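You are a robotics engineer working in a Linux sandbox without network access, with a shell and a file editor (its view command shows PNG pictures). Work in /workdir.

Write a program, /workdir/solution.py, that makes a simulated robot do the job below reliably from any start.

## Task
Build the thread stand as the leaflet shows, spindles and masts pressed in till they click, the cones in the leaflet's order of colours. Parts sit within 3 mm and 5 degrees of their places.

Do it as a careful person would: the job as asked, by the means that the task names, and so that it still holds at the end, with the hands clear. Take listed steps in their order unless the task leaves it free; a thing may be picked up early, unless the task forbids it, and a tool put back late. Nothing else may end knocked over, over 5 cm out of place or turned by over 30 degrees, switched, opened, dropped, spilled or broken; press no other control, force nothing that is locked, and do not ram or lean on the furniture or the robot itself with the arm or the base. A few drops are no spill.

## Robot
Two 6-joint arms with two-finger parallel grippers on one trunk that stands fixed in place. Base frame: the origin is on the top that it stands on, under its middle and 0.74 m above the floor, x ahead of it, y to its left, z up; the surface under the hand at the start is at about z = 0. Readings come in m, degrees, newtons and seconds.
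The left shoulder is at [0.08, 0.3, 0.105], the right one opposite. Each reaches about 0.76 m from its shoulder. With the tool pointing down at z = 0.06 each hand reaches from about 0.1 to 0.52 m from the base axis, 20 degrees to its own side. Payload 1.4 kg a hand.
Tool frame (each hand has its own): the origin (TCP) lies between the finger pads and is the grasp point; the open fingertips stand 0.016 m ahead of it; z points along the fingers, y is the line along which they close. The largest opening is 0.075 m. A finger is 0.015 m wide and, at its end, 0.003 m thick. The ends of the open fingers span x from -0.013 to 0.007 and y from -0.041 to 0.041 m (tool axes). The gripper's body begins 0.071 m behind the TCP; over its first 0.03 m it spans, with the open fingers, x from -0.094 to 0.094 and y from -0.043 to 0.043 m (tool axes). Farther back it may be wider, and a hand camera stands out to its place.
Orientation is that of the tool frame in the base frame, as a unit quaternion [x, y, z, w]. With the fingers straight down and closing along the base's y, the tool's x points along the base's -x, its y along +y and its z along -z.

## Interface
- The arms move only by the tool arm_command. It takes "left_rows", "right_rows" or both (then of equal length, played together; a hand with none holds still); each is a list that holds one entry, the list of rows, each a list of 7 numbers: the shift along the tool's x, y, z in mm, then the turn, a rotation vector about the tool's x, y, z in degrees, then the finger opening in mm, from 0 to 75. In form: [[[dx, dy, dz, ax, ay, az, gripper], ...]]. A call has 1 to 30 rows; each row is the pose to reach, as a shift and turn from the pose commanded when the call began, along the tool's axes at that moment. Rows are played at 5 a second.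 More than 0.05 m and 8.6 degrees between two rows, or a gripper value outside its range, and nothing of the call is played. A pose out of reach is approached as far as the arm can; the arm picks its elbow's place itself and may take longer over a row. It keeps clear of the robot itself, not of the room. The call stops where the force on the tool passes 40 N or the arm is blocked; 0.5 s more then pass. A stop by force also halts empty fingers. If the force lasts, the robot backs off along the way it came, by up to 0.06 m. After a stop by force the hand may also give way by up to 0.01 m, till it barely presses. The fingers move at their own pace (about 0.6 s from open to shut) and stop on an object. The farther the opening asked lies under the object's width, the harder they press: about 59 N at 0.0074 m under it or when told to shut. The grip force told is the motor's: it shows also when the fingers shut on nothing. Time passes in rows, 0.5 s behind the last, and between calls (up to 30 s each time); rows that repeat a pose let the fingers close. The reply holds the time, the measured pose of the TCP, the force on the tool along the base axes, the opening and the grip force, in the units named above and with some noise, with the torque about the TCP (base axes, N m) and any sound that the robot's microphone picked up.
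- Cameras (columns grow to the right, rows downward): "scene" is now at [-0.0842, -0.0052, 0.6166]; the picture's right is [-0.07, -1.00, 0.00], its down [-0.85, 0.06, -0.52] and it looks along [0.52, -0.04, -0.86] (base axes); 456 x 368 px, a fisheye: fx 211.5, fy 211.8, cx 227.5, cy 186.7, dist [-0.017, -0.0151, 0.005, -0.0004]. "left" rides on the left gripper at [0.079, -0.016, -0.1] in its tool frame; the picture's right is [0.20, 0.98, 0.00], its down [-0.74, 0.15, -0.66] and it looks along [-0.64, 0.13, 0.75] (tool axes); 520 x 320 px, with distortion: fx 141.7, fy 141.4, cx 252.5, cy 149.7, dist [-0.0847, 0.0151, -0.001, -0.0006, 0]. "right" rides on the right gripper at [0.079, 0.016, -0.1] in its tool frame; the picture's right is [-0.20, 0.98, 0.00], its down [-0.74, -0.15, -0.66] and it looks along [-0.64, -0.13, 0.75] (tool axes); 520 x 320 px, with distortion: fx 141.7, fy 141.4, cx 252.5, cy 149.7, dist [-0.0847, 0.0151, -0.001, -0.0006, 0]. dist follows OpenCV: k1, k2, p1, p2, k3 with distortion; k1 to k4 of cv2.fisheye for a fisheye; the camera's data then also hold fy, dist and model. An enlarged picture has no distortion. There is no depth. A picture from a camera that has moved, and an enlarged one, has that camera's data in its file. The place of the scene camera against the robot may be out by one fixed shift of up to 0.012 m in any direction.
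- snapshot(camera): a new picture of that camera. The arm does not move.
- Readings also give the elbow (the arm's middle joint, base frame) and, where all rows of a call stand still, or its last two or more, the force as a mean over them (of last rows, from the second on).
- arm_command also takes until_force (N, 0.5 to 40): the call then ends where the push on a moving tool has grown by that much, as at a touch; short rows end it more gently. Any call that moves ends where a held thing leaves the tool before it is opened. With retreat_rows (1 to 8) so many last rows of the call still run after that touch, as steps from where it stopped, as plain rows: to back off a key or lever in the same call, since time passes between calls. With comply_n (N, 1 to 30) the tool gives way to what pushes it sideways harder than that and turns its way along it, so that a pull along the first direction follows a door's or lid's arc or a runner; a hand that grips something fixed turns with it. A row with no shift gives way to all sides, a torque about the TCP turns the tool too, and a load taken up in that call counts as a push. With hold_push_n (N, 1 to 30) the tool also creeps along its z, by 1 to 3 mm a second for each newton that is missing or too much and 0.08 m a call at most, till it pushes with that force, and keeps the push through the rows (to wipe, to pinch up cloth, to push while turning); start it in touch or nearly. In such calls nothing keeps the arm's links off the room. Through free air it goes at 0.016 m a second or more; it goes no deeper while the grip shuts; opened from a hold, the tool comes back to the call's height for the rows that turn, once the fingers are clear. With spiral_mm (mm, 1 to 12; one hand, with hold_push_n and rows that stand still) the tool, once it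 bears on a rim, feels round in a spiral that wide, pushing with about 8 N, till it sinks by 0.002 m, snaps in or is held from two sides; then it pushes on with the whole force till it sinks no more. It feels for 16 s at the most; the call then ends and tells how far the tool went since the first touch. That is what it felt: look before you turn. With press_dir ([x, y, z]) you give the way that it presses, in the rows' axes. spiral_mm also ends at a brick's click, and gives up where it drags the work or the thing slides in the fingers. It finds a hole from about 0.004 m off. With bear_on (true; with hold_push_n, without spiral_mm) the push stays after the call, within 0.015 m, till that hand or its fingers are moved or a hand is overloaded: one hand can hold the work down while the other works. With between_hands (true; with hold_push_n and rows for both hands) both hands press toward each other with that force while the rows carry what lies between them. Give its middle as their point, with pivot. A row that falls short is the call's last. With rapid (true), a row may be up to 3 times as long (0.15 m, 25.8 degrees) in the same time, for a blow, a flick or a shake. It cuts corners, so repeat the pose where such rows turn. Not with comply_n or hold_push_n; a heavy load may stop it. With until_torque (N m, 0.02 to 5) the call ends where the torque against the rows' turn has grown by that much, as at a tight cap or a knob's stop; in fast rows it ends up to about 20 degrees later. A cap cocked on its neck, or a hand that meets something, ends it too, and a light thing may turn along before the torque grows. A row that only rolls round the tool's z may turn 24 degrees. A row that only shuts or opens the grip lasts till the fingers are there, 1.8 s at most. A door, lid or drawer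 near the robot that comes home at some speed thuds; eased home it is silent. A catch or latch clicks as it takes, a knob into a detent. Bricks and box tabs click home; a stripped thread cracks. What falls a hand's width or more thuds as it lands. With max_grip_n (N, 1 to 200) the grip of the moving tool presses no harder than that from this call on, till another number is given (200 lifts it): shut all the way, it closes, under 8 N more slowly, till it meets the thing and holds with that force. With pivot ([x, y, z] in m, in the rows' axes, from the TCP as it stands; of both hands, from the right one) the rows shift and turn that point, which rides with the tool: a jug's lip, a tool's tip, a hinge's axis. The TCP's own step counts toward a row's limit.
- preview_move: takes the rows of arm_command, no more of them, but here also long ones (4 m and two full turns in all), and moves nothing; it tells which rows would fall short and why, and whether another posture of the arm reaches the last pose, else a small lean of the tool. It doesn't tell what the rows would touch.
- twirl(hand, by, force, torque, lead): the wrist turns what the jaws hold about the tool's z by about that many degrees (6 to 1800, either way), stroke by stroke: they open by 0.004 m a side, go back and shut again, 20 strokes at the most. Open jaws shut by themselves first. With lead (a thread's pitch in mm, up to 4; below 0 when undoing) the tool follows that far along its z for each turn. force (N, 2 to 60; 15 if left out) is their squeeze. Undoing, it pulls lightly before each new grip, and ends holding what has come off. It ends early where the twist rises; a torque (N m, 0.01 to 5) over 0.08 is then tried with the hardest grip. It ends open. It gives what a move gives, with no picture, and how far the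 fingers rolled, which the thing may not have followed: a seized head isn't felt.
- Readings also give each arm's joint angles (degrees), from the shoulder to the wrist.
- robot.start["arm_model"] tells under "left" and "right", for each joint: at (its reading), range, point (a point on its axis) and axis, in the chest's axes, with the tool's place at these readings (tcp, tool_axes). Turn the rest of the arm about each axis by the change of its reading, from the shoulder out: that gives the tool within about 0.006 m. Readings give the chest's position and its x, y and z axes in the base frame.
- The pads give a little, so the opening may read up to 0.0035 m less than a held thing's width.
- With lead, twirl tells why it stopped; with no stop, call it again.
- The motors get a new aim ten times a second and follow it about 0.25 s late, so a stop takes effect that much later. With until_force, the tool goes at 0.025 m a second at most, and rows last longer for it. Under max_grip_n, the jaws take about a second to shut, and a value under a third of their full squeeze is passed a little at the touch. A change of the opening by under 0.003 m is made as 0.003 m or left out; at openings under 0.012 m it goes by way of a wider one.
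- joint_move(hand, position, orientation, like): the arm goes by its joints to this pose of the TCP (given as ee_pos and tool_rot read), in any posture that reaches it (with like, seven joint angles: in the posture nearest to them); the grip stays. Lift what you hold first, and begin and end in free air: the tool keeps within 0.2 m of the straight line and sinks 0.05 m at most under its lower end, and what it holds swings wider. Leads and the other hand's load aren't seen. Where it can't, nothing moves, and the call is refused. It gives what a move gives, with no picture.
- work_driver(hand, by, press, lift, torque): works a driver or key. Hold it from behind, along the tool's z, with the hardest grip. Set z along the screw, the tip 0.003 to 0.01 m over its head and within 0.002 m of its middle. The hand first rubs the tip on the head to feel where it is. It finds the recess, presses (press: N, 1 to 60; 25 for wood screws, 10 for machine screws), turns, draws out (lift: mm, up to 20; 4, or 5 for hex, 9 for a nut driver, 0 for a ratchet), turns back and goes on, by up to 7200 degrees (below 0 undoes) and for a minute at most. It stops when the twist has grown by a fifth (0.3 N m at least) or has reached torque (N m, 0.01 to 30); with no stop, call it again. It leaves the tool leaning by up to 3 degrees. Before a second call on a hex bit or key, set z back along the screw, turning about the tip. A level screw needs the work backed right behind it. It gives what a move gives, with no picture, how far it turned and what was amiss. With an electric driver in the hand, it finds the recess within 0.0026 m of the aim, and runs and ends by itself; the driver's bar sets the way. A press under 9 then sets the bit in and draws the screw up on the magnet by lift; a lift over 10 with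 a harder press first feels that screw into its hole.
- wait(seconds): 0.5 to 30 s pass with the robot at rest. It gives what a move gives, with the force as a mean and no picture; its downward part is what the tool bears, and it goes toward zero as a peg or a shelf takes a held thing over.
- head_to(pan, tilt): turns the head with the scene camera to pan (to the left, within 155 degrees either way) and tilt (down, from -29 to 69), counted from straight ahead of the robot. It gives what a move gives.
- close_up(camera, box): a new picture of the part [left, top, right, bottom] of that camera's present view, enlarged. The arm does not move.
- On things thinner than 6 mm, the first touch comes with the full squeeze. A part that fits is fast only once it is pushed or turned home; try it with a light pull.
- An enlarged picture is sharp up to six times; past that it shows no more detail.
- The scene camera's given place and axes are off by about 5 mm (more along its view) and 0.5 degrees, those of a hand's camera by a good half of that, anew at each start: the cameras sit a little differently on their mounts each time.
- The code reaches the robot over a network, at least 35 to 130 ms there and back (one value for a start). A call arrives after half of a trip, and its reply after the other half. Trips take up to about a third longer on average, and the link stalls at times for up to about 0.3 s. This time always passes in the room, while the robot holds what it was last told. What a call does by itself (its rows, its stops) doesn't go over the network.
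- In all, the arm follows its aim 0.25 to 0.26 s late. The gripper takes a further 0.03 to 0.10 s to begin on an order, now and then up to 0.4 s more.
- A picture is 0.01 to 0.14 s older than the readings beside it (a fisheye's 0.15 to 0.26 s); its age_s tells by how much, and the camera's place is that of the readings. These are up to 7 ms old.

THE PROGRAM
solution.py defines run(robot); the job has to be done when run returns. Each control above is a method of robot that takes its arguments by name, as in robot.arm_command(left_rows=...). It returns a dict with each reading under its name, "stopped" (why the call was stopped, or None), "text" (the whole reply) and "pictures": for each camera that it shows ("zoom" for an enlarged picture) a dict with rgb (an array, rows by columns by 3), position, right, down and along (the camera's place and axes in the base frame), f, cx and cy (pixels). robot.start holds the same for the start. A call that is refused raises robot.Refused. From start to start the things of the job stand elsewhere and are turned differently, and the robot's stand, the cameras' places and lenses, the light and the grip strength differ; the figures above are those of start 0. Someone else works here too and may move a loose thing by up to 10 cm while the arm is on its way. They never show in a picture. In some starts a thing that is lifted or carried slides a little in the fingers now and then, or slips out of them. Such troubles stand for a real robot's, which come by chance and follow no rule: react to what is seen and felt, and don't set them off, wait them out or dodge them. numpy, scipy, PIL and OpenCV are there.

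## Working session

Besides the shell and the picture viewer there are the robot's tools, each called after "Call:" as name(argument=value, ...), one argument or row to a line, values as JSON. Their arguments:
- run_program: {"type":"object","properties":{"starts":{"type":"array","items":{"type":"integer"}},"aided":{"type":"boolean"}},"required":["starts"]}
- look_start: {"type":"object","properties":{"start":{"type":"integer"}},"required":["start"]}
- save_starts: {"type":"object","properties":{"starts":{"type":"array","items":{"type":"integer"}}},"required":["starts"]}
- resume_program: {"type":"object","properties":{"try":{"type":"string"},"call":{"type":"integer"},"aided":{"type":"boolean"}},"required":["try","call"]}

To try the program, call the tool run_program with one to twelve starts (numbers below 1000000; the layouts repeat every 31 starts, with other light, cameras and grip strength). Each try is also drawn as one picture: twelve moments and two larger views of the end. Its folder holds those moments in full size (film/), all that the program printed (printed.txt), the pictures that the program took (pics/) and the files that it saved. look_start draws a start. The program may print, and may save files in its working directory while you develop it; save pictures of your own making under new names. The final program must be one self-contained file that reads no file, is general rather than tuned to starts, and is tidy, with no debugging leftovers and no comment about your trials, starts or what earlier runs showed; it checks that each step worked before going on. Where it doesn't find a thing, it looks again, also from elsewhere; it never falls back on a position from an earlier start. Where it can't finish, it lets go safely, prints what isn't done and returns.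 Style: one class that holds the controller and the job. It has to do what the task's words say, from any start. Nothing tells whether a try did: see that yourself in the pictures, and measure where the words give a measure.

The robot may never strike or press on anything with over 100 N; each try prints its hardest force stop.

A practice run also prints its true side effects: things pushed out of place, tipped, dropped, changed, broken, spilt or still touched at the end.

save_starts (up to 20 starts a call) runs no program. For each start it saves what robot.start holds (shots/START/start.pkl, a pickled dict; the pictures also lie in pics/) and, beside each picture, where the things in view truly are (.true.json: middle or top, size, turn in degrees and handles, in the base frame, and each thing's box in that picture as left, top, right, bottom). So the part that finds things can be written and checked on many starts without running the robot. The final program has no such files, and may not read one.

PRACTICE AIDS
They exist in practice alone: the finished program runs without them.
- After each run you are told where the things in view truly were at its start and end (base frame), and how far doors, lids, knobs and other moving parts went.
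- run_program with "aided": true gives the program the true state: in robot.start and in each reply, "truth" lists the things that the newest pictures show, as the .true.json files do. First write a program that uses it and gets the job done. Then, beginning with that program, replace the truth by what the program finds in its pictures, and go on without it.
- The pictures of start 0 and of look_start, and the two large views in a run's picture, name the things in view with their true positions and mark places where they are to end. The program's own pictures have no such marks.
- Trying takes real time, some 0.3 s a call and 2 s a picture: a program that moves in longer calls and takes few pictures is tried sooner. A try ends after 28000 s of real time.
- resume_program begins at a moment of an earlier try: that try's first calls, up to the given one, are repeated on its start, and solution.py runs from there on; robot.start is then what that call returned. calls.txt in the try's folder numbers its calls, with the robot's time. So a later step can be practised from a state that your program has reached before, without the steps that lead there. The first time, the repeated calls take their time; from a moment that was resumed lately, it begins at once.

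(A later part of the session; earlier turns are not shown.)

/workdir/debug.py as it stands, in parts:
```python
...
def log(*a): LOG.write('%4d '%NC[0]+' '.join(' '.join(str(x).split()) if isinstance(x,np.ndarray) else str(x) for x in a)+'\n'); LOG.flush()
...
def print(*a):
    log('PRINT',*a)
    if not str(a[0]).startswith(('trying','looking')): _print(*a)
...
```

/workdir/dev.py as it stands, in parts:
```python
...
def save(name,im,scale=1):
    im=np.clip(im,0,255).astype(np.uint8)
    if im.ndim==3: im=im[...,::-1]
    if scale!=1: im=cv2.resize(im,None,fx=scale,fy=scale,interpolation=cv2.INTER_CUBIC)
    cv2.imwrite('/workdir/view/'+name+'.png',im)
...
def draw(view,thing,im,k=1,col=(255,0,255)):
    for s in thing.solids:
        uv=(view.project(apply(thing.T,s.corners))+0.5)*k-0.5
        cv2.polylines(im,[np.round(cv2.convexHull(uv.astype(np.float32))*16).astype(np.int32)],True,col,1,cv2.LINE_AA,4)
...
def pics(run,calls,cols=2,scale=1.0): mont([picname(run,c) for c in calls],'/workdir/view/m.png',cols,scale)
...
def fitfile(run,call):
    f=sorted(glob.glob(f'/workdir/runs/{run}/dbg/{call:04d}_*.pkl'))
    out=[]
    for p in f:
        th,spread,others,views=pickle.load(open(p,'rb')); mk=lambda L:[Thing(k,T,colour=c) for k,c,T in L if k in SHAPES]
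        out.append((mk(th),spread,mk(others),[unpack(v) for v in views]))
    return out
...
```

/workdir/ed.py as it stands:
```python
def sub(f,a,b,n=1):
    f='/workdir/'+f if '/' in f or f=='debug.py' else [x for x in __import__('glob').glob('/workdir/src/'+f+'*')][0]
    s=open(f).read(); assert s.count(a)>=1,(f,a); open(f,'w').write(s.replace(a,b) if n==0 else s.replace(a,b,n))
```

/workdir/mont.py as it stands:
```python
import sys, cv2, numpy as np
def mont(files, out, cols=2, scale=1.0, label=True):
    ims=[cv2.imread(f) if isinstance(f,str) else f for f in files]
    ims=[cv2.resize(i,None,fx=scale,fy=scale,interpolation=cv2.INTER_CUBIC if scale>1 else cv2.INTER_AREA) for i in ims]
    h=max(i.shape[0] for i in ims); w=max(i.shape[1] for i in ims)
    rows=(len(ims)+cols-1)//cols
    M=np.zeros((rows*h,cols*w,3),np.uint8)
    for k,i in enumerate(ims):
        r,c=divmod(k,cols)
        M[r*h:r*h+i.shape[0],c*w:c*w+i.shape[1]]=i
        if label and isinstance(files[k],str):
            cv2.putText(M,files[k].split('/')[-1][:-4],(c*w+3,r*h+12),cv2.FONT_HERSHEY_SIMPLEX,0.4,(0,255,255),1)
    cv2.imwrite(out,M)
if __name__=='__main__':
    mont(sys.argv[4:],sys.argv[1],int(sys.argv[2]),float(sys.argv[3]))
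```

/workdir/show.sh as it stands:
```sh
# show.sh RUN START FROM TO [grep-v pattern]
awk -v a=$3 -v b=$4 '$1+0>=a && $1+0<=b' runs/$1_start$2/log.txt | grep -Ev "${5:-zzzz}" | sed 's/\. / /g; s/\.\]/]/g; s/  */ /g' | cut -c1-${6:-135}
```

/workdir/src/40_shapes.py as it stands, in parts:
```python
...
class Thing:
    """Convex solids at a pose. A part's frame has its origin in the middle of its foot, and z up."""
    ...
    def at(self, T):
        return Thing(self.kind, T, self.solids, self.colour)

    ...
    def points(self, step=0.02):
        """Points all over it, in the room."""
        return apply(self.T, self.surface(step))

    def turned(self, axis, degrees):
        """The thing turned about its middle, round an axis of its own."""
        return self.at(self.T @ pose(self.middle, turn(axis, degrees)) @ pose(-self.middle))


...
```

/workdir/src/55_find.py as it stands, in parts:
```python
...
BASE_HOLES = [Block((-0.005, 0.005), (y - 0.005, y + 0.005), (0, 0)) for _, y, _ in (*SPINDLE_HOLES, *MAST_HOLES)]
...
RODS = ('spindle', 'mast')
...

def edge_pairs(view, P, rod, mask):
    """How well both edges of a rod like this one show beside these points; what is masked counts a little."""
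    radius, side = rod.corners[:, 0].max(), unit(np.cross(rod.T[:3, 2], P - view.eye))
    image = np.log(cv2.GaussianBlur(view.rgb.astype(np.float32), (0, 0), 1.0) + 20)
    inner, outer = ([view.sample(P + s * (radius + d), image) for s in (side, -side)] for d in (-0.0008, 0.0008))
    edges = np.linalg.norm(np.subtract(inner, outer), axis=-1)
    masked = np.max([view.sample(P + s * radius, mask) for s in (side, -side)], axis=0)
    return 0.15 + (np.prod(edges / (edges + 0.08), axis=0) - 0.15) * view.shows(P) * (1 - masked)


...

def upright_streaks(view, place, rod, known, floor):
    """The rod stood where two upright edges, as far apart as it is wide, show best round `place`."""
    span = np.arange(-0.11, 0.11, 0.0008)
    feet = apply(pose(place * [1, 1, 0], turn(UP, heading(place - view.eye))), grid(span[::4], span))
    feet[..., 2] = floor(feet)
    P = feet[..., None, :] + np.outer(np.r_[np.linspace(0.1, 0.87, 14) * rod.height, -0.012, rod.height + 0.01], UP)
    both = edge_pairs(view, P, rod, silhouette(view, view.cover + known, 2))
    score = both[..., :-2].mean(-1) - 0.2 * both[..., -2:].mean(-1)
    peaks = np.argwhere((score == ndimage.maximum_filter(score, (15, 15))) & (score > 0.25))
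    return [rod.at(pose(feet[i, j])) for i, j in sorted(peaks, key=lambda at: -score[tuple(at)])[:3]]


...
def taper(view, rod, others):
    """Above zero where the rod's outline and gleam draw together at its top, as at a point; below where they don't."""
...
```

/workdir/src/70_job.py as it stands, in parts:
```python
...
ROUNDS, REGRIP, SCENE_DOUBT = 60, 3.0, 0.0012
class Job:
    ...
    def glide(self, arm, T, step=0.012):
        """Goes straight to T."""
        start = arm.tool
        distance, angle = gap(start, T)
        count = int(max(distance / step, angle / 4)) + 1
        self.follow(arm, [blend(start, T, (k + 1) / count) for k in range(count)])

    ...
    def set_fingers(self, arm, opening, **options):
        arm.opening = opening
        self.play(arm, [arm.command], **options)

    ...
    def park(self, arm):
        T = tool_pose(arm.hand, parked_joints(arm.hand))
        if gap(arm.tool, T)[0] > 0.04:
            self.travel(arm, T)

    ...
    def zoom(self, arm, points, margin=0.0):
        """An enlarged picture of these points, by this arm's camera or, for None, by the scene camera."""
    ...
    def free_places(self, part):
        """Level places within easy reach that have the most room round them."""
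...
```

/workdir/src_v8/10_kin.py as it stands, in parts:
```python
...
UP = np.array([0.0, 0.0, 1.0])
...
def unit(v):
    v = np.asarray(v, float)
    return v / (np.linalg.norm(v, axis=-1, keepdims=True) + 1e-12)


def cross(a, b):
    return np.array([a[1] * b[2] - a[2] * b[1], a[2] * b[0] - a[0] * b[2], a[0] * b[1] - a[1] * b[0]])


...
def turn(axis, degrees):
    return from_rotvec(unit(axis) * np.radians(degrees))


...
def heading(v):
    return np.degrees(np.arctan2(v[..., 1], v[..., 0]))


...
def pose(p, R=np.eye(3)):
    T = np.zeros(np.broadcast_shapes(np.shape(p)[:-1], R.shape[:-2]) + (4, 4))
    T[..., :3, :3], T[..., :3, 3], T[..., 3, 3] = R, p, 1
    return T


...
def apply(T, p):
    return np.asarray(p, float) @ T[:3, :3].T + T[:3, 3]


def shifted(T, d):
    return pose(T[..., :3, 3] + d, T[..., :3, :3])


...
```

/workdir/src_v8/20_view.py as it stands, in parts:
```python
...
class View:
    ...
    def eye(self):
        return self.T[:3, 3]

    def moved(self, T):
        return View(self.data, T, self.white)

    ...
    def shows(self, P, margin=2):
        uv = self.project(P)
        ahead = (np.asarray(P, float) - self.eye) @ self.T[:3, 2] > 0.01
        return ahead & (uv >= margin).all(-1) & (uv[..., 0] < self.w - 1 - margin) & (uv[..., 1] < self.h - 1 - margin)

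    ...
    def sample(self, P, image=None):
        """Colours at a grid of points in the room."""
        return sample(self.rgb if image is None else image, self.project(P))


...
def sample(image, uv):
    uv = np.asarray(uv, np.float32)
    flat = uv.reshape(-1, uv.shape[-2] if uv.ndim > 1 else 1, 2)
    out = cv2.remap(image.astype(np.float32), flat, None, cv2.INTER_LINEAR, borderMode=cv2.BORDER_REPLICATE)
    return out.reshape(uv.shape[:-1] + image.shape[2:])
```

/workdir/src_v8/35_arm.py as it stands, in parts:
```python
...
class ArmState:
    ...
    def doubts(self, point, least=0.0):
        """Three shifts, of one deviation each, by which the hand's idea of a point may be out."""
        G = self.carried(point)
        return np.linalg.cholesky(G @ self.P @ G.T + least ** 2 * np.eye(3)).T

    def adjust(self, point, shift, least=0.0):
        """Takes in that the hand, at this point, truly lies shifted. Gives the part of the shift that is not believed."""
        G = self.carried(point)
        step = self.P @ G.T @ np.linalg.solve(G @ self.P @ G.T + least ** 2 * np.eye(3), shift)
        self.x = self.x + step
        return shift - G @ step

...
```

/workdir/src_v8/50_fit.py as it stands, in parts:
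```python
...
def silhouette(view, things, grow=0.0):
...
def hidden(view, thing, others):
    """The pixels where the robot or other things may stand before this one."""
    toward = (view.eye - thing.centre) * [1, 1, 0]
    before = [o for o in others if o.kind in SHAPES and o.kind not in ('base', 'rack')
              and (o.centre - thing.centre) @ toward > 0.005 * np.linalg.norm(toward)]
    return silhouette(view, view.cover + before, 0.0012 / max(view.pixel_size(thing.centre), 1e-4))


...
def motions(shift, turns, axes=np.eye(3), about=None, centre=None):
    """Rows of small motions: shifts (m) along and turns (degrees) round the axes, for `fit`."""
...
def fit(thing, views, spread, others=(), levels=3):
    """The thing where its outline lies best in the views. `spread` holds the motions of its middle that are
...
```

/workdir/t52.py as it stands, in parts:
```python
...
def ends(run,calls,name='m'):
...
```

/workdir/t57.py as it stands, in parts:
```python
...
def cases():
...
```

```bash
cd /workdir && python3 - <<'E'
from ed import sub
s=open('src/55_find.py').read()
a=s.index('def edge_pairs('); b=s.index('def upright_streaks')
s=s[:a]+'''def edge_strength(view, P, step, faint):
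    """How clearly the picture changes from a step before these points to a step behind them (0 to 1)."""
    if 'log' not in view.maps:
        view.maps['log'] = np.log(cv2.GaussianBlur(view.rgb.astype(np.float32), (0, 0), 1.0) + 20)
    change = np.linalg.norm(view.sample(P + step, view.maps['log']) - view.sample(P - step, view.maps['log']), axis=-1)
    return change / (change + faint)


def edge_pairs(view, P, rod, mask):
    """How well both edges of a rod like this one show beside these points; what is masked counts a little."""
    radius, side = rod.corners[:, 0].max(), unit(np.cross(rod.T[:3, 2], P - view.eye))
    both = np.prod([edge_strength(view, P + s * radius, 0.0008 * s, 0.08) for s in (side, -side)], axis=0)
    masked = np.max([view.sample(P + s * radius, mask) for s in (side, -side)], axis=0)
    return 0.15 + (both - 0.15) * view.shows(P) * (1 - masked)


def cross_edges(view, P, rod, mask):
    """How well an edge across the rod shows at each of a row of points; what is masked counts a little."""
    Q = P + np.linspace(-0.7, 0.7, 7)[:, None, None] * rod.corners[:, 0].max() * unit(np.cross(rod.T[:3, 2], P - view.eye))
    masked = ndimage.maximum_filter1d(view.sample(Q, mask).max(0), 5)
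    return 0.25 + (edge_strength(view, Q, 0.0009 * rod.T[:3, 2], 0.06).mean(0) - 0.25) * view.shows(P) * (1 - masked)


def fit_ends(rod, views, spread, others, base):
    """As `fit`, for a rod that may be far off along its axis: edges run along its body, and across it only at its
    shoulders and ends. A hole of the base beyond its end would look like more of it."""
    found, body = fit(rod, views, spread, others), max(rod.solids, key=lambda solid: solid.z1 - solid.z0)
    z = np.arange(0, rod.height + 0.0005, 0.001)
    P = apply(found.T, np.outer(0.001 * np.arange(-45, len(z) + 45), UP))
    along = across = 0
    for view in views:
        mask = hidden(view, found, others) | silhouette(view, [Thing('holes', base, BASE_HOLES)])
        seen_at = P + found.drift * view.doubts.any()
        along = along + edge_pairs(view, seen_at[None], found, mask)[0] - 0.15
        across = across + cross_edges(view, seen_at, found, mask)
    inside = np.minimum(z - body.z0, body.z1 - z)
    steps = (abs(inside) < 0.0004) * (rod.kind == 'mast') + (z == z[0]) + (z == z[-1])
    shifts = 0.001 * np.arange(-45, 46)
    scores = (np.correlate(np.minimum(along, 0.4 * along), inside > -0.0004) - 0.55 * np.correlate(across, inside > 0.0025)
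              + 3 * np.correlate(ndimage.maximum_filter1d(across, 3), steps) - 20 * abs(shifts))
    if abs(shifts[np.argmax(scores)]) < 0.004:
        return found
    slid = fit(found.at(found.T @ pose(shifts[np.argmax(scores)] * UP)), views, spread, others)
    return slid if slid.match > found.match - 0.04 else found


'''+s[b:]
open('src/55_find.py','w').write(s)
E
cat > t59.py <<'E'
from t57 import *
ns={}
for f in sorted(glob.glob('/workdir/src_v8/[1-6]*.py')): exec(open(f).read(),ns)
old=ns['fit_ends']
part=int(sys.argv[1]); R={}
for n,(cls,r,c,f,o,V) in enumerate(cases()):
    if n%2!=part: continue
    base=([t.T for t in o if t.kind=='base']+[pose([9,9,9])])[0]
    sp=motions([0.001,0.001,0.0003],[0.3,0.3,1]) if f.lean>45 else motions([0.001,0.001,0.002],[0.7,0.7,0.7])
    for off in (0,(-1)**(n//2)*0.014):
        g=f.at(f.T@pose(off*UP))
        e=[(fn(g,V,sp,o,base).centre-f.centre)@f.T[:3,2]*1000 for fn in (old,fit_ends)]
        R.setdefault((cls,f.kind,off!=0),[]).append(np.abs(e)>3.5)
        if abs(e[1])>3.5: print(cls,f.kind,r,c,off,np.round(e,1))
for k,v in R.items(): print(k,np.sum(v,0),len(v))
E
(OMP_NUM_THREADS=1 python3 t59.py 0 > a.txt 2>&1 &  OMP_NUM_THREADS=1 python3 t59.py 1 > b.txt 2>&1; wait); cat a.txt b.txt
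```

```text
lying spindle 017_start40 167 0 [6.6 4.2]
lying spindle 017_start40 167 0.014 [6.6 4.2]
lying spindle 020_start74 446 0.014 [1.8 4.3]
lying mast 021_start130 888 0.014 [1.7 3.7]
('lying', 'spindle', False) [1 1] 35
('lying', 'spindle', True) [7 2] 35
('lying', 'mast', False) [2 0] 11
('lying', 'mast', True) [6 1] 11
('held', 'spindle', False) [1 0] 19
('held', 'spindle', True) [4 0] 19
('held', 'mast', False) [0 0] 7
('held', 'mast', True) [3 0] 7
lying spindle 018_start72 282 0 [5.  4.8]
lying spindle 018_start72 282 -0.014 [4.9 4.8]
lying spindle 019_start64 357 -0.014 [ 0.9 -7.6]
lying spindle 020_start74 456 0.014 [3.5 3.6]
lying mast 021_start143 969 0.014 [12.9 -5.3]
('lying', 'spindle', False) [3 1] 36
('lying', 'spindle', True) [8 3] 36
('lying', 'mast', False) [1 0] 10
('lying', 'mast', True) [2 1] 10
('held', 'mast', False) [0 0] 2
('held', 'mast', True) [0 0] 2
('held', 'spindle', False) [0 0] 23
('held', 'spindle', True) [6 0] 23
```

```bash
cd /workdir && cat > t60.py <<'E'
from t57 import *
M=[(r,c,f.turned([1,0,0],180) if r=='021_start130' and c in(878,888,1105) else f,o,V) for cls,r,c,f,o,V in cases() if cls=='lying' and f.kind=='mast']
def prof(v,f,o,faint,st):
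    side=unit(cross(f.T[:3,2],v.eye-f.centre)); out=[]; mask=hidden(v,f,o)
    for z in (np.arange(0.004,0.014,0.001),np.arange(0.153,0.163,0.001)):
        P=apply(f.T,np.outer(z,UP))[:,None]+np.arange(-35,36)[:,None]*0.0002*side
        out.append((edge_strength(v,P,st*side,faint).mean(0),(v.shows(P)*(1-v.sample(P,mask))).mean()))
    return out
def width(e,r):
    k=round(r/0.0002); return max(min(e[35+s+k],e[35+s-k]) for s in range(-4,5))
for faint,st in ((0.08,0.0005),(0.2,0.0005),(0.08,0.0003),(0.3,0.0003)):
    S=[]
    for r,c,f,o,V in M:
        s=0
        for v in V:
            (b,wb),(t,wt)=prof(v,f,o,faint,st)
            s+=wb*(width(b,0.004)-width(b,0.0027))-wt*(width(t,0.004)-width(t,0.0027))
        S.append((s,sum(taper(v,f,o)-taper(v,f.turned([1,0,0],180),o) for v in V)))
    S=np.array(S); print(faint,st,'wrong',(S<0).sum(0),(S.sum(1)<0).sum(),'d',S.mean(0)/S.std(0)); print(np.round(S.T,2))
E
OMP_NUM_THREADS=1 python3 t60.py
```

```text
0.08 0.0005 wrong [9 1] 5 d [0.5031 1.0835]
[[ 0.37 -0.07  0.4   0.15  0.04  0.29  0.27  0.25  0.56  0.2   0.19 -0.03 -0.03 -0.07  0.19  0.14 -0.   -0.2  -0.31 -0.02 -0.11]
 [ 0.41  0.05  0.27  0.01  0.13  0.71  0.31  0.57  0.78  0.58  0.55  0.29  0.14  0.15  0.2   0.13 -0.05  0.13  0.03  0.03  0.05]]
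0.2 0.0005 wrong [9 1] 6 d [0.4009 1.0835]
[[ 0.33 -0.08  0.44  0.15  0.04  0.28  0.25  0.31  0.66  0.11  0.12 -0.07 -0.01 -0.03  0.18  0.14 -0.1  -0.24 -0.33 -0.11 -0.09]
 [ 0.41  0.05  0.27  0.01  0.13  0.71  0.31  0.57  0.78  0.58  0.55  0.29  0.14  0.15  0.2   0.13 -0.05  0.13  0.03  0.03  0.05]]
0.08 0.0003 wrong [9 1] 6 d [0.4919 1.0835]
[[ 0.36 -0.08  0.49  0.17  0.04  0.36  0.27  0.35  0.65  0.2   0.22 -0.03 -0.02 -0.05  0.15  0.16 -0.03 -0.24 -0.36 -0.08 -0.07]
 [ 0.41  0.05  0.27  0.01  0.13  0.71  0.31  0.57  0.78  0.58  0.55  0.29  0.14  0.15  0.2   0.13 -0.05  0.13  0.03  0.03  0.05]]
0.3 0.0003 wrong [8 1] 5 d [0.3301 1.0835]
[[ 0.22 -0.07  0.38  0.12  0.02  0.23  0.18  0.34  0.56  0.01  0.04 -0.08 -0.01  0.    0.11  0.11 -0.12 -0.2  -0.28 -0.17 -0.03]
 [ 0.41  0.05  0.27  0.01  0.13  0.71  0.31  0.57  0.78  0.58  0.55  0.29  0.14  0.15  0.2   0.13 -0.05  0.13  0.03  0.03  0.05]]
```

```bash
cd /workdir && python3 - <<'E'
from ed import sub
sub('70','''        flipped = found.turned([1, 0, 0], 180)
        votes = rod.votes + sum(taper(view, found, others) - taper(view, flipped, others)
                                for view in (views if rod.votes else views + [rod.view]))
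        spread = motions([0.001, 0.001, 0.0003], [0.3, 0.3, 1])
        found = fit_ends(found if votes > 0 else flipped, views, spread, others, self.base)
        found.votes = abs(votes)
        return found
''','''        spread = motions([0.001, 0.001, 0.0003], [0.3, 0.3, 1])
        found = fit_ends(found, views, spread, others, self.base)
        flipped = found.turned([1, 0, 0], 180)
        votes = rod.votes + sum(taper(view, found, others) - taper(view, flipped, others)
                                for view in (views if rod.votes else views + [rod.view]))
        found.votes = flipped.votes = abs(votes)
        return found if votes > 0 else fit(flipped, views, spread, others)
''')
sub('70','''        correction = arm.adjust(found.centre, -found.drift, SCENE_DOUBT) if near else np.zeros(3)
        now = found.at(shifted(found.T, -correction))
        now.view, now.votes = part.view, found.votes
        return now
''','''        return found.at(shifted(found.T, -arm.adjust(found.centre, -found.drift, SCENE_DOUBT))) if near else found
''')
sub('40','''        return Thing(self.kind, T, self.solids, self.colour)
''','''        moved = Thing(self.kind, T, self.solids, self.colour)
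        moved.view, moved.votes = self.view, self.votes
        return moved
''')
sub('70','''                arm.held, arm.presses = arm.held.turned([1, 0, 0], 180), 0
''','''                arm.held = arm.held.turned([1, 0, 0], 180)
                arm.held.votes, arm.presses = 1.0, 0
''')
sub('70','''        arm.held, way.slot.done = None, True
        self.set_fingers(arm, way.opening)
        self.glide(arm, shifted(arm.tool, way.free))
''','''        part, arm.held, way.slot.done = arm.held.at(arm.tool @ arm.held.T), None, True
        self.set_fingers(arm, way.opening)
        self.glide(arm, shifted(arm.tool, way.free))
        if part.kind in RODS and abs(part.lean - 90) < 45:
            self.park(arm)
            part.view = self.zoom(None, part.points(), 0.06)
            self.loose.append(part)
''')
sub('70','''            for place, R in product(self.free_places(part), turns if part.kind == 'bar' else turns[1:] if lying else turns[:1]):
''','''            turns = turns if part.kind == 'bar' else turns[1:] if lying else turns[:1]
            for place, R in product(self.free_places(part), turns + [turn([1, 0, 0], 180)] * (part.kind in RODS)):
''')
sub('70','''        """Slots where the part may be set down for a while, lying or standing."""''','''        """Slots where the part may be set down for a while, lying or standing. A rod on its point will soon lie."""''')
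E
sh show.sh 021 143 800 1060 'insp|press|reg |track|hover|travel|fit rack' 200 | head -70
```

```text
 802 settle 8 [-0.3 -0.5 1 ]
 805 fit mast d [ 1.1 1 -0.1] [ 0.2 -0 0 ] m 0.63 s 0.63 dr [ 0 0.1 -0 ] nv 2 c [372 19.1 119.7] lean 1.0 TE none
 809 settle 4 [-0.4 0.2 0.4]
 812 fit mast d [0.8 0.4 0 ] [ 0.2 -0.4 -0 ] m 0.67 s 0.63 dr [-0 0 -0.1] nv 2 c [370.2 17.8 119.3] lean 0.9 TE none
 817 settle 5 [-0.1 -0.2 0.2]
 820 fit mast d [-0 -0 0] [ 0 0 -0] m 0.67 s 0.63 dr [-0 0 -0.1] nv 2 c [369.5 18.5 119.3] lean 1.0 TE none
 821 dip [0.5 1 5.3] -> [-0.5 -0.2 -3.1]
 822 glide [368.8 18.4 155.4] err [-0.3 0.6 3.9] F [2.6 2.7 4.9] w 9.6
 826 TEXT ['heard: snap'] w 0.0636 0.0096
 828 fingers 34.8
 829 glide [343.3 -2.9 216.9] err [ 1.4 -0.5 -3.1] F [ 1 0.2 -1.4] w 34.8
 834 === mast steel -> a free place 13s cost 19.1 right [ 387 -315 29] lean 80 grip 70/140 | take 2.0 p[ 334 -319 52] hd 38 tilt 13 open 35 | put 13.1 p[217 129 25] hd -2 tilt 20
 838 rested [ 384.4 -312.3 11.5] lean 90 m 0.28 TE [ 6.8 -0.5 0.5] 90
 838 fit mast d [0.1 0.2 0 ] [ 0 0 -0] m 0.49 s 0.73 dr [ 0.4 2.1 -0.5] nv 2 c [ 384.5 -312 11.6] lean 89.9 TE [ 6.9 -0.3 0.6] 90
 838 fit mast d [ 0.2 2 -0 ] [ 0 -0 -0.1] m 0.58 s 0.58 dr [-0.3 0.1 -0.4] nv 2 c [ 371.7 -309.5 11.5] lean 89.9 TE [-5.9 2.3 0.5] 90
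 838 PRINT trying again: a mast lies otherwise than thought
 842 PRINT looking again: there is no way to take a mast
 846 fit mast d [ 0.6 0.7 -0 ] [-0 0 -0] m 0.19 s 0.81 dr [0 0 0] nv 1 c [ 442.7 -387.6 104 ] lean 0.1 TE none
 847 fit mast d [0.6 0.3 0.1] [-0.3 1.3 0 ] m 0.18 s 0.81 dr [0 0 0] nv 1 c [ 486.7 -388.7 104.1] lean 1.4 TE none
 848 fit mast d [-0.7 0 -0.1] [-1.3 -1.1 -0 ] m 0.24 s 0.79 dr [0 0 0] nv 1 c [ 357.2 -289.2 103.9] lean 1.7 TE none
 885 glimpse right mast [ 401.3 -335.8 78.8] lean 145 match 0.71 seen 0.00 TE none 2s
 885 glimpse right mast [ 427.4 -313.4 11.5] lean 90 match 0.26 seen 0.00 TE none 2s
 885 glimpse right mast [ 491.7 -316.1 12 ] lean 90 match 0.26 seen 0.00 TE none 2s
 889 rested [ 405.1 -334.4 75.9] lean 142 m 0.04 TE none
 895 rested [ 420.7 -313.5 11.5] lean 90 m 0.23 TE none
 899 rested [ 427.4 -313.4 11.5] lean 90 m 0.09 TE none
 905 rested [ 420.7 -312.8 11.5] lean 90 m 0.27 TE none
 905 fit mast d [-0.8 0.6 -0 ] [-0 0 0.5] m 0.33 s 0.84 dr [-0.6 0.5 -0.5] nv 2 c [ 419.8 -313 11.5] lean 90.0 TE none
 905 fit mast d [-0.2 1.6 -0.2] [-0 0.1 -0.6] m 0.60 s 0.58 dr [-0.7 1.6 -0.3] nv 2 c [ 381.6 -309.7 11.4] lean 89.9 TE [4 2 0.4] 90
 905 found mast [ 380.9 -308.1 11.2] lean 90 TE [3.3 3.6 0.2] 90 6s
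 906 PRINT looking again: there is no way to take a mast
 910 fit mast d [0.6 0.6 0 ] [-1.3 -0.2 -0 ] m 0.19 s 0.79 dr [0 0 0] nv 1 c [ 442.4 -385.8 104 ] lean 1.3 TE none
 911 fit mast d [0.4 0.3 0.1] [0 2.9 0 ] m 0.19 s 0.81 dr [0 0 0] nv 1 c [ 488.7 -389.3 104 ] lean 2.9 TE none
 912 fit mast d [-0.8 -0 -0 ] [-1.2 -1 0 ] m 0.23 s 0.81 dr [0 0 0] nv 1 c [ 357.4 -289.3 103.9] lean 1.6 TE none
 949 glimpse right mast [ 403.2 -334.2 77.7] lean 144 match 0.73 seen 0.00 TE none 2s
 949 glimpse right mast [ 426.6 -313.1 11.5] lean 90 match 0.27 seen 0.00 TE none 2s
 953 rested [ 407.1 -333.9 76 ] lean 142 m 0.24 TE none
 959 rested [ 419.7 -312.5 11.5] lean 90 m 0.25 TE none
 963 rested [ 430.1 -313.2 11.5] lean 90 m 0.13 TE none
 969 rested [ 419.9 -312.7 11.5] lean 90 m 0.27 TE none
 969 fit mast d [-0.7 -0.2 0.1] [-0 -0 0.2] m 0.33 s 0.87 dr [-0.2 0.2 0.3] nv 2 c [ 419.1 -313.2 11.5] lean 90.0 TE none
 969 fit mast d [ 0.5 -0.1 -0.1] [ 0 0 -0.2] m 0.52 s 0.82 dr [ 1.7 -0.2 0.5] nv 2 c [ 374.6 -311.9 11.5] lean 90.0 TE [-3 -0.1 0.5] 90
 969 found mast [ 376.2 -312.1 12 ] lean 90 TE [-1.4 -0.3 1 ] 90 6s
 970 === mast steel -> a free place 13s cost 55.1 right [ 376 -312 12] lean 90 grip 70/120 | take 38.6 p[ 340 -313 26] hd 19 tilt 21 open 20 | put 13.1 p[237 128 25] hd -2 tilt 20
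 974 rested [ 376.8 -312.1 11.5] lean 90 m 0.25 TE [-0.9 -0.3 0.5] 90
 974 PRINT trying again: a mast is not where it was
 979 fit mast d [0.7 0.6 0 ] [-0.4 -0.2 0 ] m 0.19 s 0.82 dr [0 0 0] nv 1 c [ 442.5 -387.1 104 ] lean 0.4 TE none
 980 fit mast d [0.5 0.2 0.1] [ 0.3 1.7 -0 ] m 0.18 s 0.80 dr [0 0 0] nv 1 c [ 487.1 -389.7 104 ] lean 1.8 TE none
 981 fit mast d [-0.3 -0.1 0.1] [-3.4 -1.3 -0 ] m 0.24 s 0.79 dr [0 0 0] nv 1 c [ 357.3 -286.2 104 ] lean 3.6 TE none
1018 glimpse right mast [ 403.5 -334.8 77.8] lean 144 match 0.75 seen 0.00 TE none 3s
1018 glimpse right mast [ 424.3 -313 11.5] lean 90 match 0.28 seen 0.00 TE none 3s
1018 glimpse right mast [ 472.2 -321.3 29.5] lean 103 match 0.25 seen 0.00 TE none 3s
1022 rested [ 424.2 -313.4 11.6] lean 90 m 0.14 TE none
1028 rested [ 424.5 -312.7 11.5] lean 90 m 0.28 TE none
1028 fit mast d [-1 -1.3 -0 ] [-0 0 -0.4] m 0.34 s 0.91 dr [ 0.2 -0 0.1] nv 2 c [ 423.6 -313.4 11.5] lean 90.0 TE none
1028 fit mast d [-0.3 0.2 -0.1] [ 0 0 -0] m 0.51 s 0.78 dr [-1.4 0.2 -1 ] nv 2 c [ 379.3 -312 11.5] lean 89.9 TE [ 1.7 -0.2 0.5] 90
1028 found mast [ 377.9 -311.8 10.5] lean 90 TE [ 0.3 -0.1 -0.5] 90 5s
1029 === mast steel -> a free place 13s cost 56.1 right [ 378 -312 10] lean 90 grip 70/120 | take 39.6 p[ 342 -313 24] hd 19 tilt 21 open 20 | put 13.1 p[237 128 25] hd -2 tilt 20
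1044 rested [ 376.5 -311.7 11.5] lean 90 m 0.26 TE [-1.2 0 0.5] 90
1044 fit mast d [ 0.7 -0.4 -0 ] [ 0 0.1 -0.2] m 0.54 s 0.57 dr [0.4 2.8 0.2] nv 2 c [ 377.1 -311.8 11.6] lean 89.9 TE [-0.5 -0.1 0.6] 90
1044 fit mast d [1.2 1.9 0.1] [-0 -0 -0.2] m 0.59 s 0.48 dr [-0.1 0.7 0 ] nv 2 c [ 370.4 -309.5 11.6] lean 89.9 TE [-7.3 2.3 0.6] 90
1044 PRINT trying again: a mast lies otherwise than thought
1048 PRINT looking again: there is no way to take a mast
1052 fit mast d [0.6 0.5 0 ] [-1.2 -0.1 -0 ] m 0.19 s 0.80 dr [0 0 0] nv 1 c [ 442.5 -386 104 ] lean 1.2 TE none
1053 fit mast d [0.5 0.5 0 ] [-0.8 1.2 -0 ] m 0.16 s 0.78 dr [0 0 0] nv 1 c [ 486.3 -387.8 104 ] lean 1.4 TE none
1054 fit mast d [-0.6 -0 -0.1] [-1.3 -1.1 0 ] m 0.23 s 0.79 dr [0 0 0] nv 1 c [ 357.3 -289.3 103.9] lean 1.7 TE none
1055 PRINT not done: mast 2, the guide bar
1056 END holder [ 0 -1 25] 0 | cone [ -1 117 52] 0 | holder [ 1 -117 25] 0 | cone [-1 56 52] 0 | holder [ 1 -58 25] 0 | cone [-1 0 52] 0 | holder [ 0 116 25] 0 | cone [ 1 -58 52] 0 | holder [-1 57 25]
```

```bash
cd /workdir && sh show.sh 021 143 690 790 'insp|press|reg |track|hover|fit rack|settle|glide' 170 | head -40; python3 - <<'E'
from dev import *
pics('021_start143',[837,838,973,1043],2,0.9)
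E
```

```text
 690 === mast steel -> mast 1 0s cost 2.5 right [ 441 -388 104] lean 1 grip 25/135 | take 0.0 p[ 440 -387 155] hd -13 tilt 26 open 35 | put 1.4 p[370 19 149] hd 38 tilt 2
 691 travel right p[ 408 -380 222] hd -13 tilt 26 err [ 1.8 -1.4 -3.4] 0.0s
 694 fit mast d [0.1 0.1 0.2] [ 2.1 -3.4 0 ] m 0.65 s 0.77 dr [0.3 0.1 0.1] nv 2 c [ 436.2 -390.5 104 ] lean 4.6 TE [-2.6 0.1 -0 ] 5
 698 fingers 9.6
 701 hangs False
 702 PRINT FORCED DROP mast p[ 458 -344 231] hd -5 tilt 28
 703 TEXT ['heard: thud'] w 0.0636 0.0218
 703 PRINT trying again: the held thing left the tool (forced)
 704 fingers 34.8
 706 travel right p[ 8 -667 289] hd -98 tilt 33 err [-0.1 2.9 -8 ] 0.1s
 710 fit mast d [0.5 0.5 0.1] [-2.2 -0.2 0 ] m 0.19 s 0.79 dr [0 0 0] nv 1 c [ 442.3 -384.6 104 ] lean 2.2 TE none
 711 fit mast d [-0.1 0 0 ] [ 0.3 -1.3 0 ] m 0.22 s 0.82 dr [0 0 0] nv 1 c [367.5 18.2 104 ] lean 1.4 TE none
 712 fit mast d [-0.7 0 -0 ] [-1.3 -1.1 -0 ] m 0.27 s 0.79 dr [0 0 0] nv 1 c [ 357.2 -289.2 103.9] lean 1.7 TE none
 744 travel right p[ 416 -418 240] hd 0 tilt 25 err [-3.8 -3.3 -2.5] 0.0s
 749 glimpse right mast [ 401 -335.5 78.4] lean 145 match 0.70 seen 0.00 TE none 3s
 749 glimpse right mast [ 426.1 -313.6 11.6] lean 90 match 0.29 seen 0.00 TE none 3s
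 749 glimpse right mast [ 467.3 -321 26.5] lean 101 match 0.27 seen 0.00 TE none 3s
 750 travel right p[ 450 -289 240] hd 47 tilt 33 err [-0.6 -2.1 -4.1] 0.0s
 753 rested [ 403.1 -333.9 75.2] lean 141 m 0.18 TE none
 754 travel right p[ 416 -418 240] hd 0 tilt 25 err [-0.6 0.7 -1.2] 0.0s
 756 travel right p[ 235 -432 240] hd -14 tilt 30 err [ 1.2 0.3 -0.3] 0.0s
 759 rested [ 416.8 -316.5 25.1] lean 100 m 0.26 TE none
 759 fit mast d [-0.3 0.1 -0.2] [-0 0.1 -0.6] m 0.28 s 0.88 dr [0.5 0.8 0.1] nv 2 c [ 416.4 -315.6 25 ] lean 80.4 TE none
 759 fit mast d [0 1.7 0 ] [0 0 0.9] m 0.36 s 0.71 dr [-0.6 0.9 -0.8] nv 2 c [ 387.9 -315.8 29.9] lean 80.4 TE [10.3 -4 18.9] 90
 759 found mast [ 387.3 -314.9 29.2] lean 80 TE [ 9.7 -3.1 18.2] 90 5s
 760 travel right p[ 8 -667 289] hd -98 tilt 33 err [0.7 0.3 2.4] 0.0s
 760 === mast steel -> mast 1 0s cost 2.5 right [ 485 -390 104] lean 0 grip 25/135 | take 0.0 p[ 485 -390 155] hd -12 tilt 25 open 35 | put 1.4 p[370 19 149] hd 38 tilt 2
 761 travel right p[ 454 -384 223] hd -12 tilt 25 err [-3.5 0.4 -2.5] 0.0s
 763 fit mast d [ 0.1 -0.1 0.1] [-0.1 -0.1 0 ] m 0.65 s 0.74 dr [-0.2 -0.2 0.4] nv 2 c [ 484.6 -390 104 ] lean 0.1 TE none
 767 fingers 9.6
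 770 hangs False
 771 travel right p[369 18 183] hd 38 tilt 25 err [-1.9 1 3.2] 0.1s
 774 fit mast d [ 0.4 0.6 -2.1] [0.1 0.1 0 ] m 0.68 s 0.63 dr [-0.1 0 -0.1] nv 2 c [368.7 20.5 133.3] lean 0.9 TE none
 775 AIM mast 1
 778 fit mast d [ 0.2 0.1 -0.5] [ 0 -0 -0] m 0.67 s 0.64 dr [-0.1 -0.1 -0 ] nv 2 c [368.8 20.6 132.8] lean 1.0 TE none
 786 fit mast d [-0.5 -0.3 0.4] [-0.2 0.3 -0.1] m 0.66 s 0.64 dr [-0.1 -0.1 -0 ] nv 2 c [369.4 19.1 119.9] lean 0.4 TE none
 787 dip [0.1 0.7 5.9] -> [ 0.1 0.3 -0.8]
 790 AIM mast 1
```

View /workdir/view/m.png

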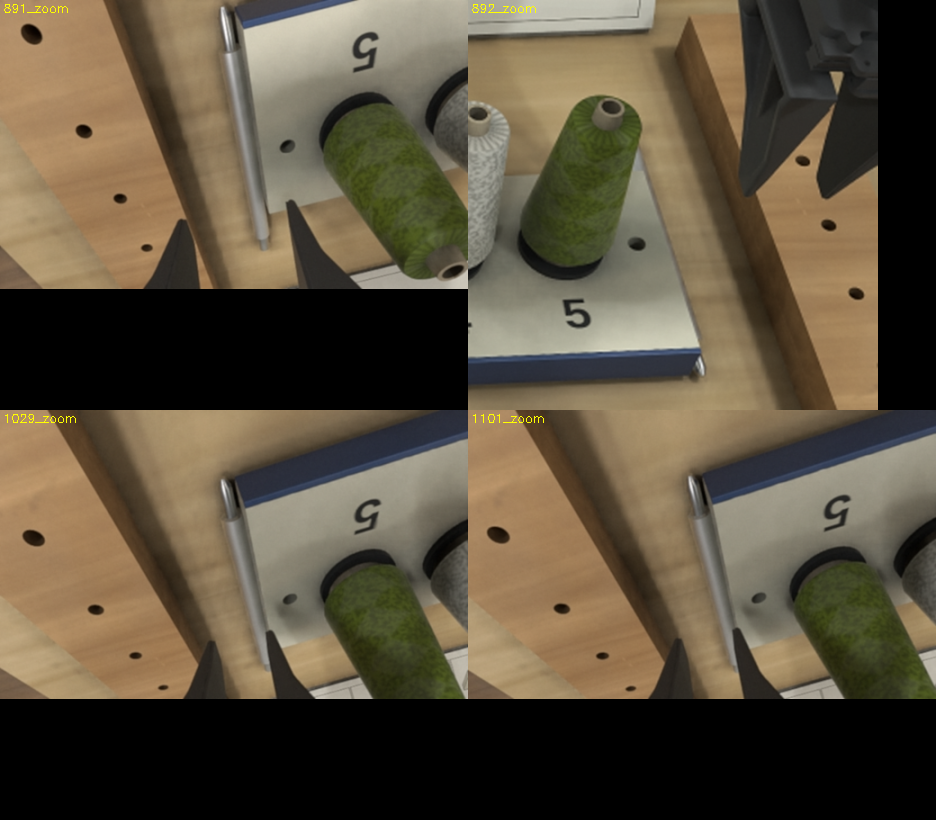

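```bash
cd /workdir && sh show.sh 021 135 656 910 'insp|press|reg |track|hover|fit rack|settle|glide|travel' 170 | awk 'NR<=75'
```

```text
 657 PRINT FORCED DROP cone p[362 249 237] hd -23 tilt 30
 658 TEXT ['heard: thud'] w 0.049 0.0477
 658 PRINT trying again: the held thing left the tool (forced)
 659 fingers 60.8
 665 fit cone d [ 0 0 -0] [0 0 0] m 0.00 s 1.00 dr [0 0 0] nv 1 c [349.3 169.1 82 ] lean 0.0 TE none
 666 fit cone d [ 0 0 -0] [0 0 0] m 0.00 s 1.00 dr [0 0 0] nv 1 c [351.7 111.1 82 ] lean 0.0 TE none
 667 fit cone d [ 0 0 -0] [0 0 0] m 0.00 s 1.00 dr [0 0 0] nv 1 c [354.2 53.2 82 ] lean 0.0 TE none
 668 fit cone d [ 0 0 -0] [0 0 0] m 0.00 s 1.00 dr [0 0 0] nv 1 c [356.6 -4.8 82 ] lean 0.0 TE none
 688 found cone yellow [405.7 259.7 26.5] lean 95 match 0.42 seen 1.00 TE [ -1.5 -8.2 -16.5] 62
 689 === cone blue -> cone 3 1s cost 3.8 left [199 370 54] lean 1 grip 20/76 | take 2.9 p[198 366 82] hd 70 tilt 21 open 50 | put 0.2 p[349 115 110] hd -58 tilt 20
 693 fit cone d [-0.6 0.2 0 ] [ 0.1 0.4 -0 ] m 0.56 s 0.85 dr [ 0.9 0.2 -0 ] nv 2 c [198.9 370.4 53.7] lean 0.8 TE [-2.4 -0.6 -0.3] 0
 697 fingers 34.2
 702 fit cone d [-1 -1.5 -1.1] [-0.5 0.8 -0.1] m 0.56 s 0.67 dr [ 0.2 -0.3 0.1] nv 2 c [350.6 112.2 180.1] lean 0.9 TE [-0 0.8 -0.9] 2
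 703 AIM cone 3
 706 fit cone d [-0.3 -0.1 -0.2] [-0.1 0.3 -0 ] m 0.57 s 0.67 dr [ 0.2 -0.1 0.1] nv 2 c [350.8 112 180 ] lean 1.3 TE [ 0.1 0.6 -1 ] 2
 710 fit cone d [-0.1 0.2 0.5] [0.2 0.1 0 ] m 0.56 s 0.66 dr [ 0.2 -0.2 0 ] nv 2 c [350.6 112.8 167 ] lean 0.4 TE [-0 0.3 -1 ] 1
 711 dip [-0.7 1.4 5 ] -> [-0.3 1.6 -5.8]
 714 fingers 59.2
 719 === cone white -> cone 4 1s cost 1.1 left [465 404 53] lean 0 grip 20/66 | take 0.0 p[461 403 72] hd 10 tilt 20 open 61 | put 0.8 p[353 57 100] hd -68 tilt 20
 722 fit cone d [-0.5 -0.7 1 ] [ 0.1 -0.4 0 ] m 0.59 s 0.96 dr [-0.8 -0.2 0.2] nv 2 c [464.1 403.1 54.4] lean 0.5 TE [-2.5 0.8 0.4] 0
 726 fingers 37.4
 731 fit cone d [ 1.1 -1.3 -1.6] [-0.7 -0.4 0.1] m 0.38 s 0.64 dr [ 0.1 -0.3 -0 ] nv 2 c [357.6 52.7 180.8] lean 1.2 TE [ 0.5 1.3 -0.2] 1
 732 AIM cone 4
 735 fit cone d [ 0.2 -0.2 -0.3] [-0 -0.2 0.1] m 0.38 s 0.63 dr [ 0 -0.1 -0 ] nv 2 c [357.8 52.4 180.5] lean 1.2 TE [ 0.7 1.1 -0.5] 1
 739 fit cone d [ 0.2 -0.2 -0.7] [ 0.6 0.1 -0 ] m 0.39 s 0.64 dr [-0.1 -0.1 -0.1] nv 2 c [354.4 54 165.7] lean 0.5 TE [ 1.3 0.7 -1.3] 1
 740 dip [0.1 1.1 3.6] -> [ 0.4 1.3 -6.6]
 743 fingers 63.4
 748 === cone green -> cone 5 1s cost 1.4 left [344 453 54] lean 0 grip 25/75 | take 0.0 p[340 451 82] hd 31 tilt 25 open 59 | put 0.3 p[355 -0 110] hd -68 tilt 25
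 752 fit cone d [ 0 -0.1 0.3] [ 0.3 -0.1 -0 ] m 0.61 s 0.92 dr [-0.8 0.3 0.5] nv 2 c [344 452.9 54.1] lean 0.8 TE [-3.1 0.3 0.1] 0
 756 fingers 34.6
 761 fit cone d [ 0 -1.1 -1.6] [-0.1 0.4 0 ] m 0.55 s 0.68 dr [ 0 -0.5 -0.1] nv 2 c [355.6 -4.5 179.1] lean 0.7 TE [ 1.1 1.1 -0.9] 1
 762 AIM cone 5
 765 fit cone d [ 0 -0 -0.1] [-0 0.1 -0.1] m 0.55 s 0.68 dr [-0.1 -0.2 -0.1] nv 2 c [355.7 -4.8 179 ] lean 0.9 TE [1.2 0.8 0 ] 1
 769 fit cone d [ 0 -0 0] [-0.2 -0.1 -0.1] m 0.54 s 0.67 dr [-0.1 -0.3 -0.1] nv 2 c [356.9 -3.9 166.7] lean 0.3 TE [ 0.4 0.8 -0.3] 0
 770 dip [0.4 0.5 4.6] -> [ 0.6 0.2 -10.2]
 773 fingers 60.5
 779 === cone yellow -> a free place 25s cost 24.4 left [406 260 27] lean 95 grip 100/23 | take 7.1 p[426 272 36] hd -92 tilt 9 open 67 | put 10.8 p[316 413 34] hd 137 ti
 783 fit cone d [ 1.3 -5 -0.8] [ 0 0.5 -5.2] m 0.22 s 0.68 dr [ 0.1 -0 0.1] nv 2 c [405 258.5 26.2] lean 94.8 TE [ -2.1 -9.4 -16.8] 62
 783 fit cone d [ 5.3 -2.8 -7.5] [-4 7.1 -5.7] m 0.29 s 0.69 dr [-0.3 0.1 -0.6] nv 2 c [408.7 261 25.8] lean 87.1 TE [ 1.6 -6.8 -17.2] 62
 783 fit cone d [ 0.3 -0.1 -0.7] [-1.2 1.6 -0.4] m 0.29 s 0.70 dr [-0.5 0.1 -0.5] nv 2 c [409 261.3 26.8] lean 85.1 TE [ 1.8 -6.5 -16.2] 62
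 783 PRINT trying again: a cone is not where it was
 788 fit cone d [ 0 0 -0] [0 0 0] m 0.00 s 1.00 dr [0 0 0] nv 1 c [349.3 169.1 82 ] lean 0.0 TE none
 802 found cone yellow [428.6 303.6 25.7] lean 95 match 0.47 seen 0.32 TE none
 804 === cone yellow -> cone 2 1s cost 7.4 left [429 304 26] lean 95 grip 55/72 | take 1.7 p[423 328 30] hd -78 tilt 40 open 59 | put 2.7 p[348 176 107] hd -78 tilt 55
 808 fit cone d [-3.3 -5.5 1.6] [-0.3 0 1.1] m 0.10 s 0.90 dr [-1 0.1 -0.3] nv 2 c [424.4 297.9 27.1] lean 95.7 TE [ 16.9 30.2 -15.9] 62
 808 fit cone d [-4.4 -2.4 5 ] [1.2 0.1 0.1] m 0.10 s 0.89 dr [-0.8 -0.1 -0.1] nv 2 c [424.1 301.2 31.7] lean 94.2 TE [ 16.6 33.5 -11.3] 62
 808 fit cone d [-1.3 -0.5 0.9] [ 0.6 0.3 -0.9] m 0.13 s 0.90 dr [ 0 -0.3 0.4] nv 2 c [423.5 300.9 33.1] lean 93.6 TE [15.9 33.2 -9.9] 62
 808 PRINT trying again: a cone is not where it was
 813 fit cone d [ 0 0 -0] [0 0 0] m 0.00 s 1.00 dr [0 0 0] nv 1 c [349.3 169.1 82 ] lean 0.0 TE none
 845 found cone yellow [417.6 243 26.1] lean 94 match 0.51 seen 0.96 TE [ 10.6 -24.8 -16.9] 62
 846 === cone yellow -> a free place 25s cost 20.6 left [418 243 26] lean 94 grip 90/24 | take 3.3 p[430 262 35] hd 58 tilt 4 open 52 | put 11.0 p[315 413 34] hd -43 tilt
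 861 fit cone d [-0.4 -0.2 0.3] [-0.2 0.3 -2.4] m 0.14 s 0.83 dr [-1.6 0.7 0.4] nv 2 c [415.5 243.8 26.6] lean 93.8 TE [ 8.5 -23.9 -16.4] 62
 861 fit cone d [-3 -1.2 0.8] [-1 2.3 3.2] m 0.14 s 0.77 dr [-0.7 1 0.2] nv 2 c [416.7 240.4 28.6] lean 92.1 TE [ 9.8 -27.3 -14.4] 62
 861 fit cone d [-0.8 -0.3 1 ] [-0.1 -0.3 0 ] m 0.14 s 0.77 dr [-0.3 1.6 0.9] nv 2 c [416 240.1 29.5] lean 92.2 TE [ 9 -27.7 -13.5] 62
 861 PRINT trying again: a cone is not where it was
 866 fit cone d [ 0 0 -0] [0 0 0] m 0.00 s 1.00 dr [0 0 0] nv 1 c [349.3 169.1 82 ] lean 0.0 TE none
 903 PRINT looking again: there is no way to take a cone
 907 fit cone d [ 0 0 -0] [0 0 0] m 0.00 s 1.00 dr [0 0 0] nv 1 c [349.3 169.1 82 ] lean 0.0 TE none
```

View /workdir/runs/021_start135/film.png

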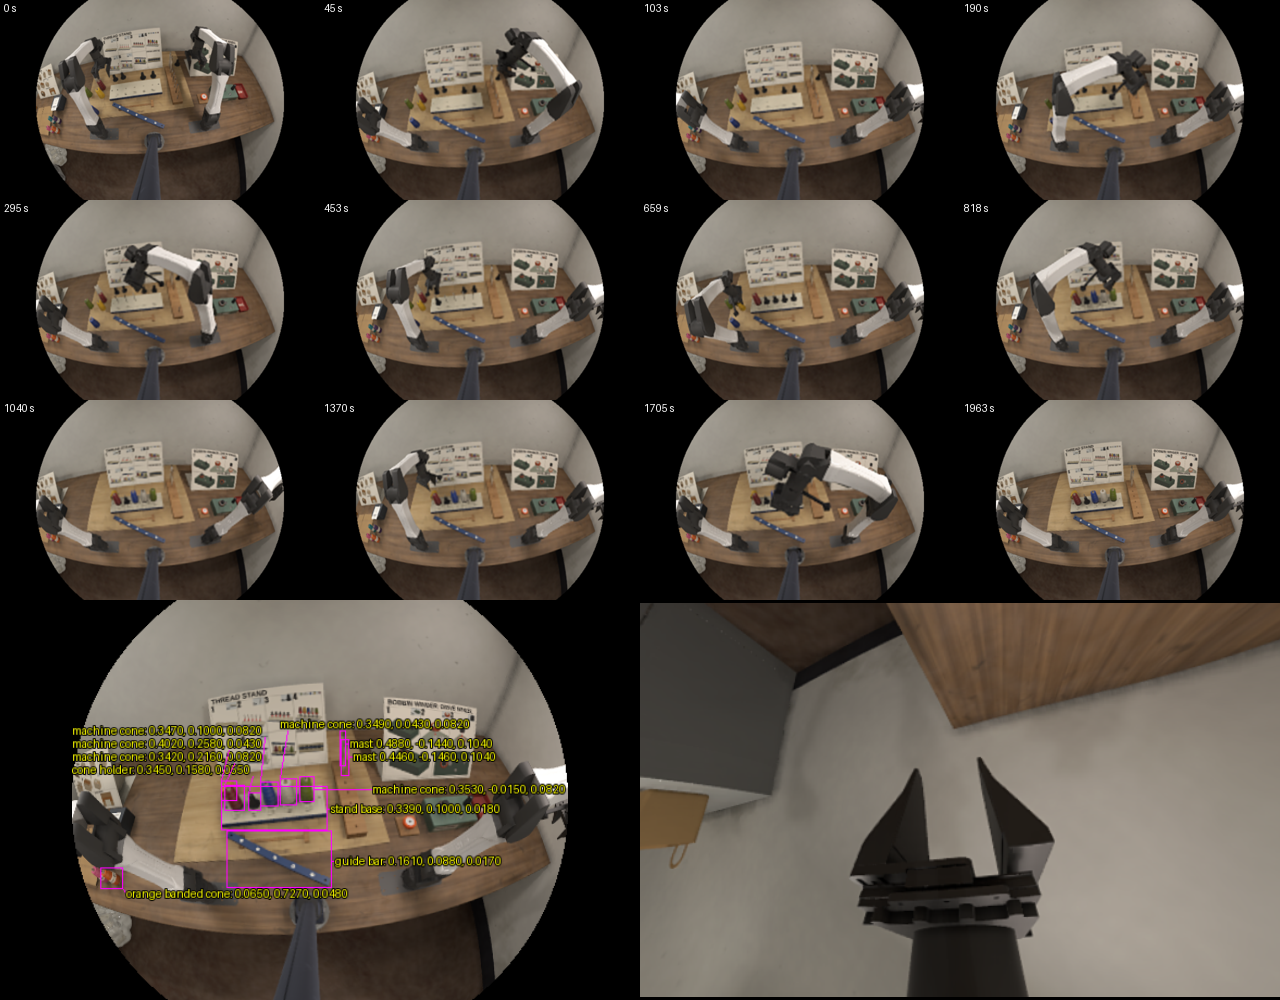

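```bash
cd /workdir && cat > t61.py <<'E'
from dev import *
import time
np.set_printoptions(precision=1)
def propped(part):
    side=unit(cross(part.T[:3,2],UP))
    for pitch,yaw in product((-30,30),(0,180)):
        yield part.at(pose(part.centre+0.017*UP,turn(UP,yaw)@turn(side,pitch)@part.T[:3,:3])@pose(-part.middle))
ims=[]
for c in (783,808,861):
    (g,f),sp,o,V=fitfile('021_start135',c)[0]; V[0].doubts=np.eye(3)*0.001; t=time.time(); R=[]
    for s in propped(g):
        r=fit(fit(s,V,motions(0.012,14),o,2),V,motions(0.004,5),o); R.append(r); print(c,r.centre*1000,'lean %.0f hd %.0f m %.2f s %.2f'%(r.lean,heading(r.T[:3,2]),r.match,r.seen))
    print(time.time()-t); r=max(R,key=lambda r:r.match)
    for v in V:
        im=v.rgb.copy(); draw(v,r,im); draw(v,g,im,col=(0,255,0)); ims.append(cv2.resize(im,(400,330)))
save('m',np.vstack([np.hstack(ims[k::2]) for k in range(2)]))
E
OMP_NUM_THREADS=1 python3 t61.py
```

```text
783 [384.7 268.7  36. ] lean 90 hd -179 m 0.25 s 0.81
783 [410.1 269.3  43.2] lean 115 hd 18 m 0.41 s 0.82
783 [404.8 267.8  44.7] lean 61 hd -173 m 0.60 s 0.89
783 [415.6 263.4  24.7] lean 83 hd 25 m 0.26 s 0.71
0.6055073738098145
808 [428.8 278.1  25.7] lean 145 hd 110 m 0.20 s 0.88
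808 [426.6 287.1  44.1] lean 127 hd -67 m 0.18 s 0.88
808 [424.  291.7  36.1] lean 59 hd 104 m 0.16 s 0.89
808 [424.2 296.4  32.4] lean 80 hd -68 m 0.15 s 0.89
0.5686182975769043
861 [399.  243.1  39.3] lean 101 hd -131 m 0.15 s 0.74
861 [415.5 268.5  44.2] lean 121 hd 23 m 0.33 s 0.80
861 [412.8 247.2  43.6] lean 68 hd -128 m 0.20 s 0.88
861 [422. 248.  34.] lean 71 hd 67 m 0.16 s 0.82
0.586214542388916
```

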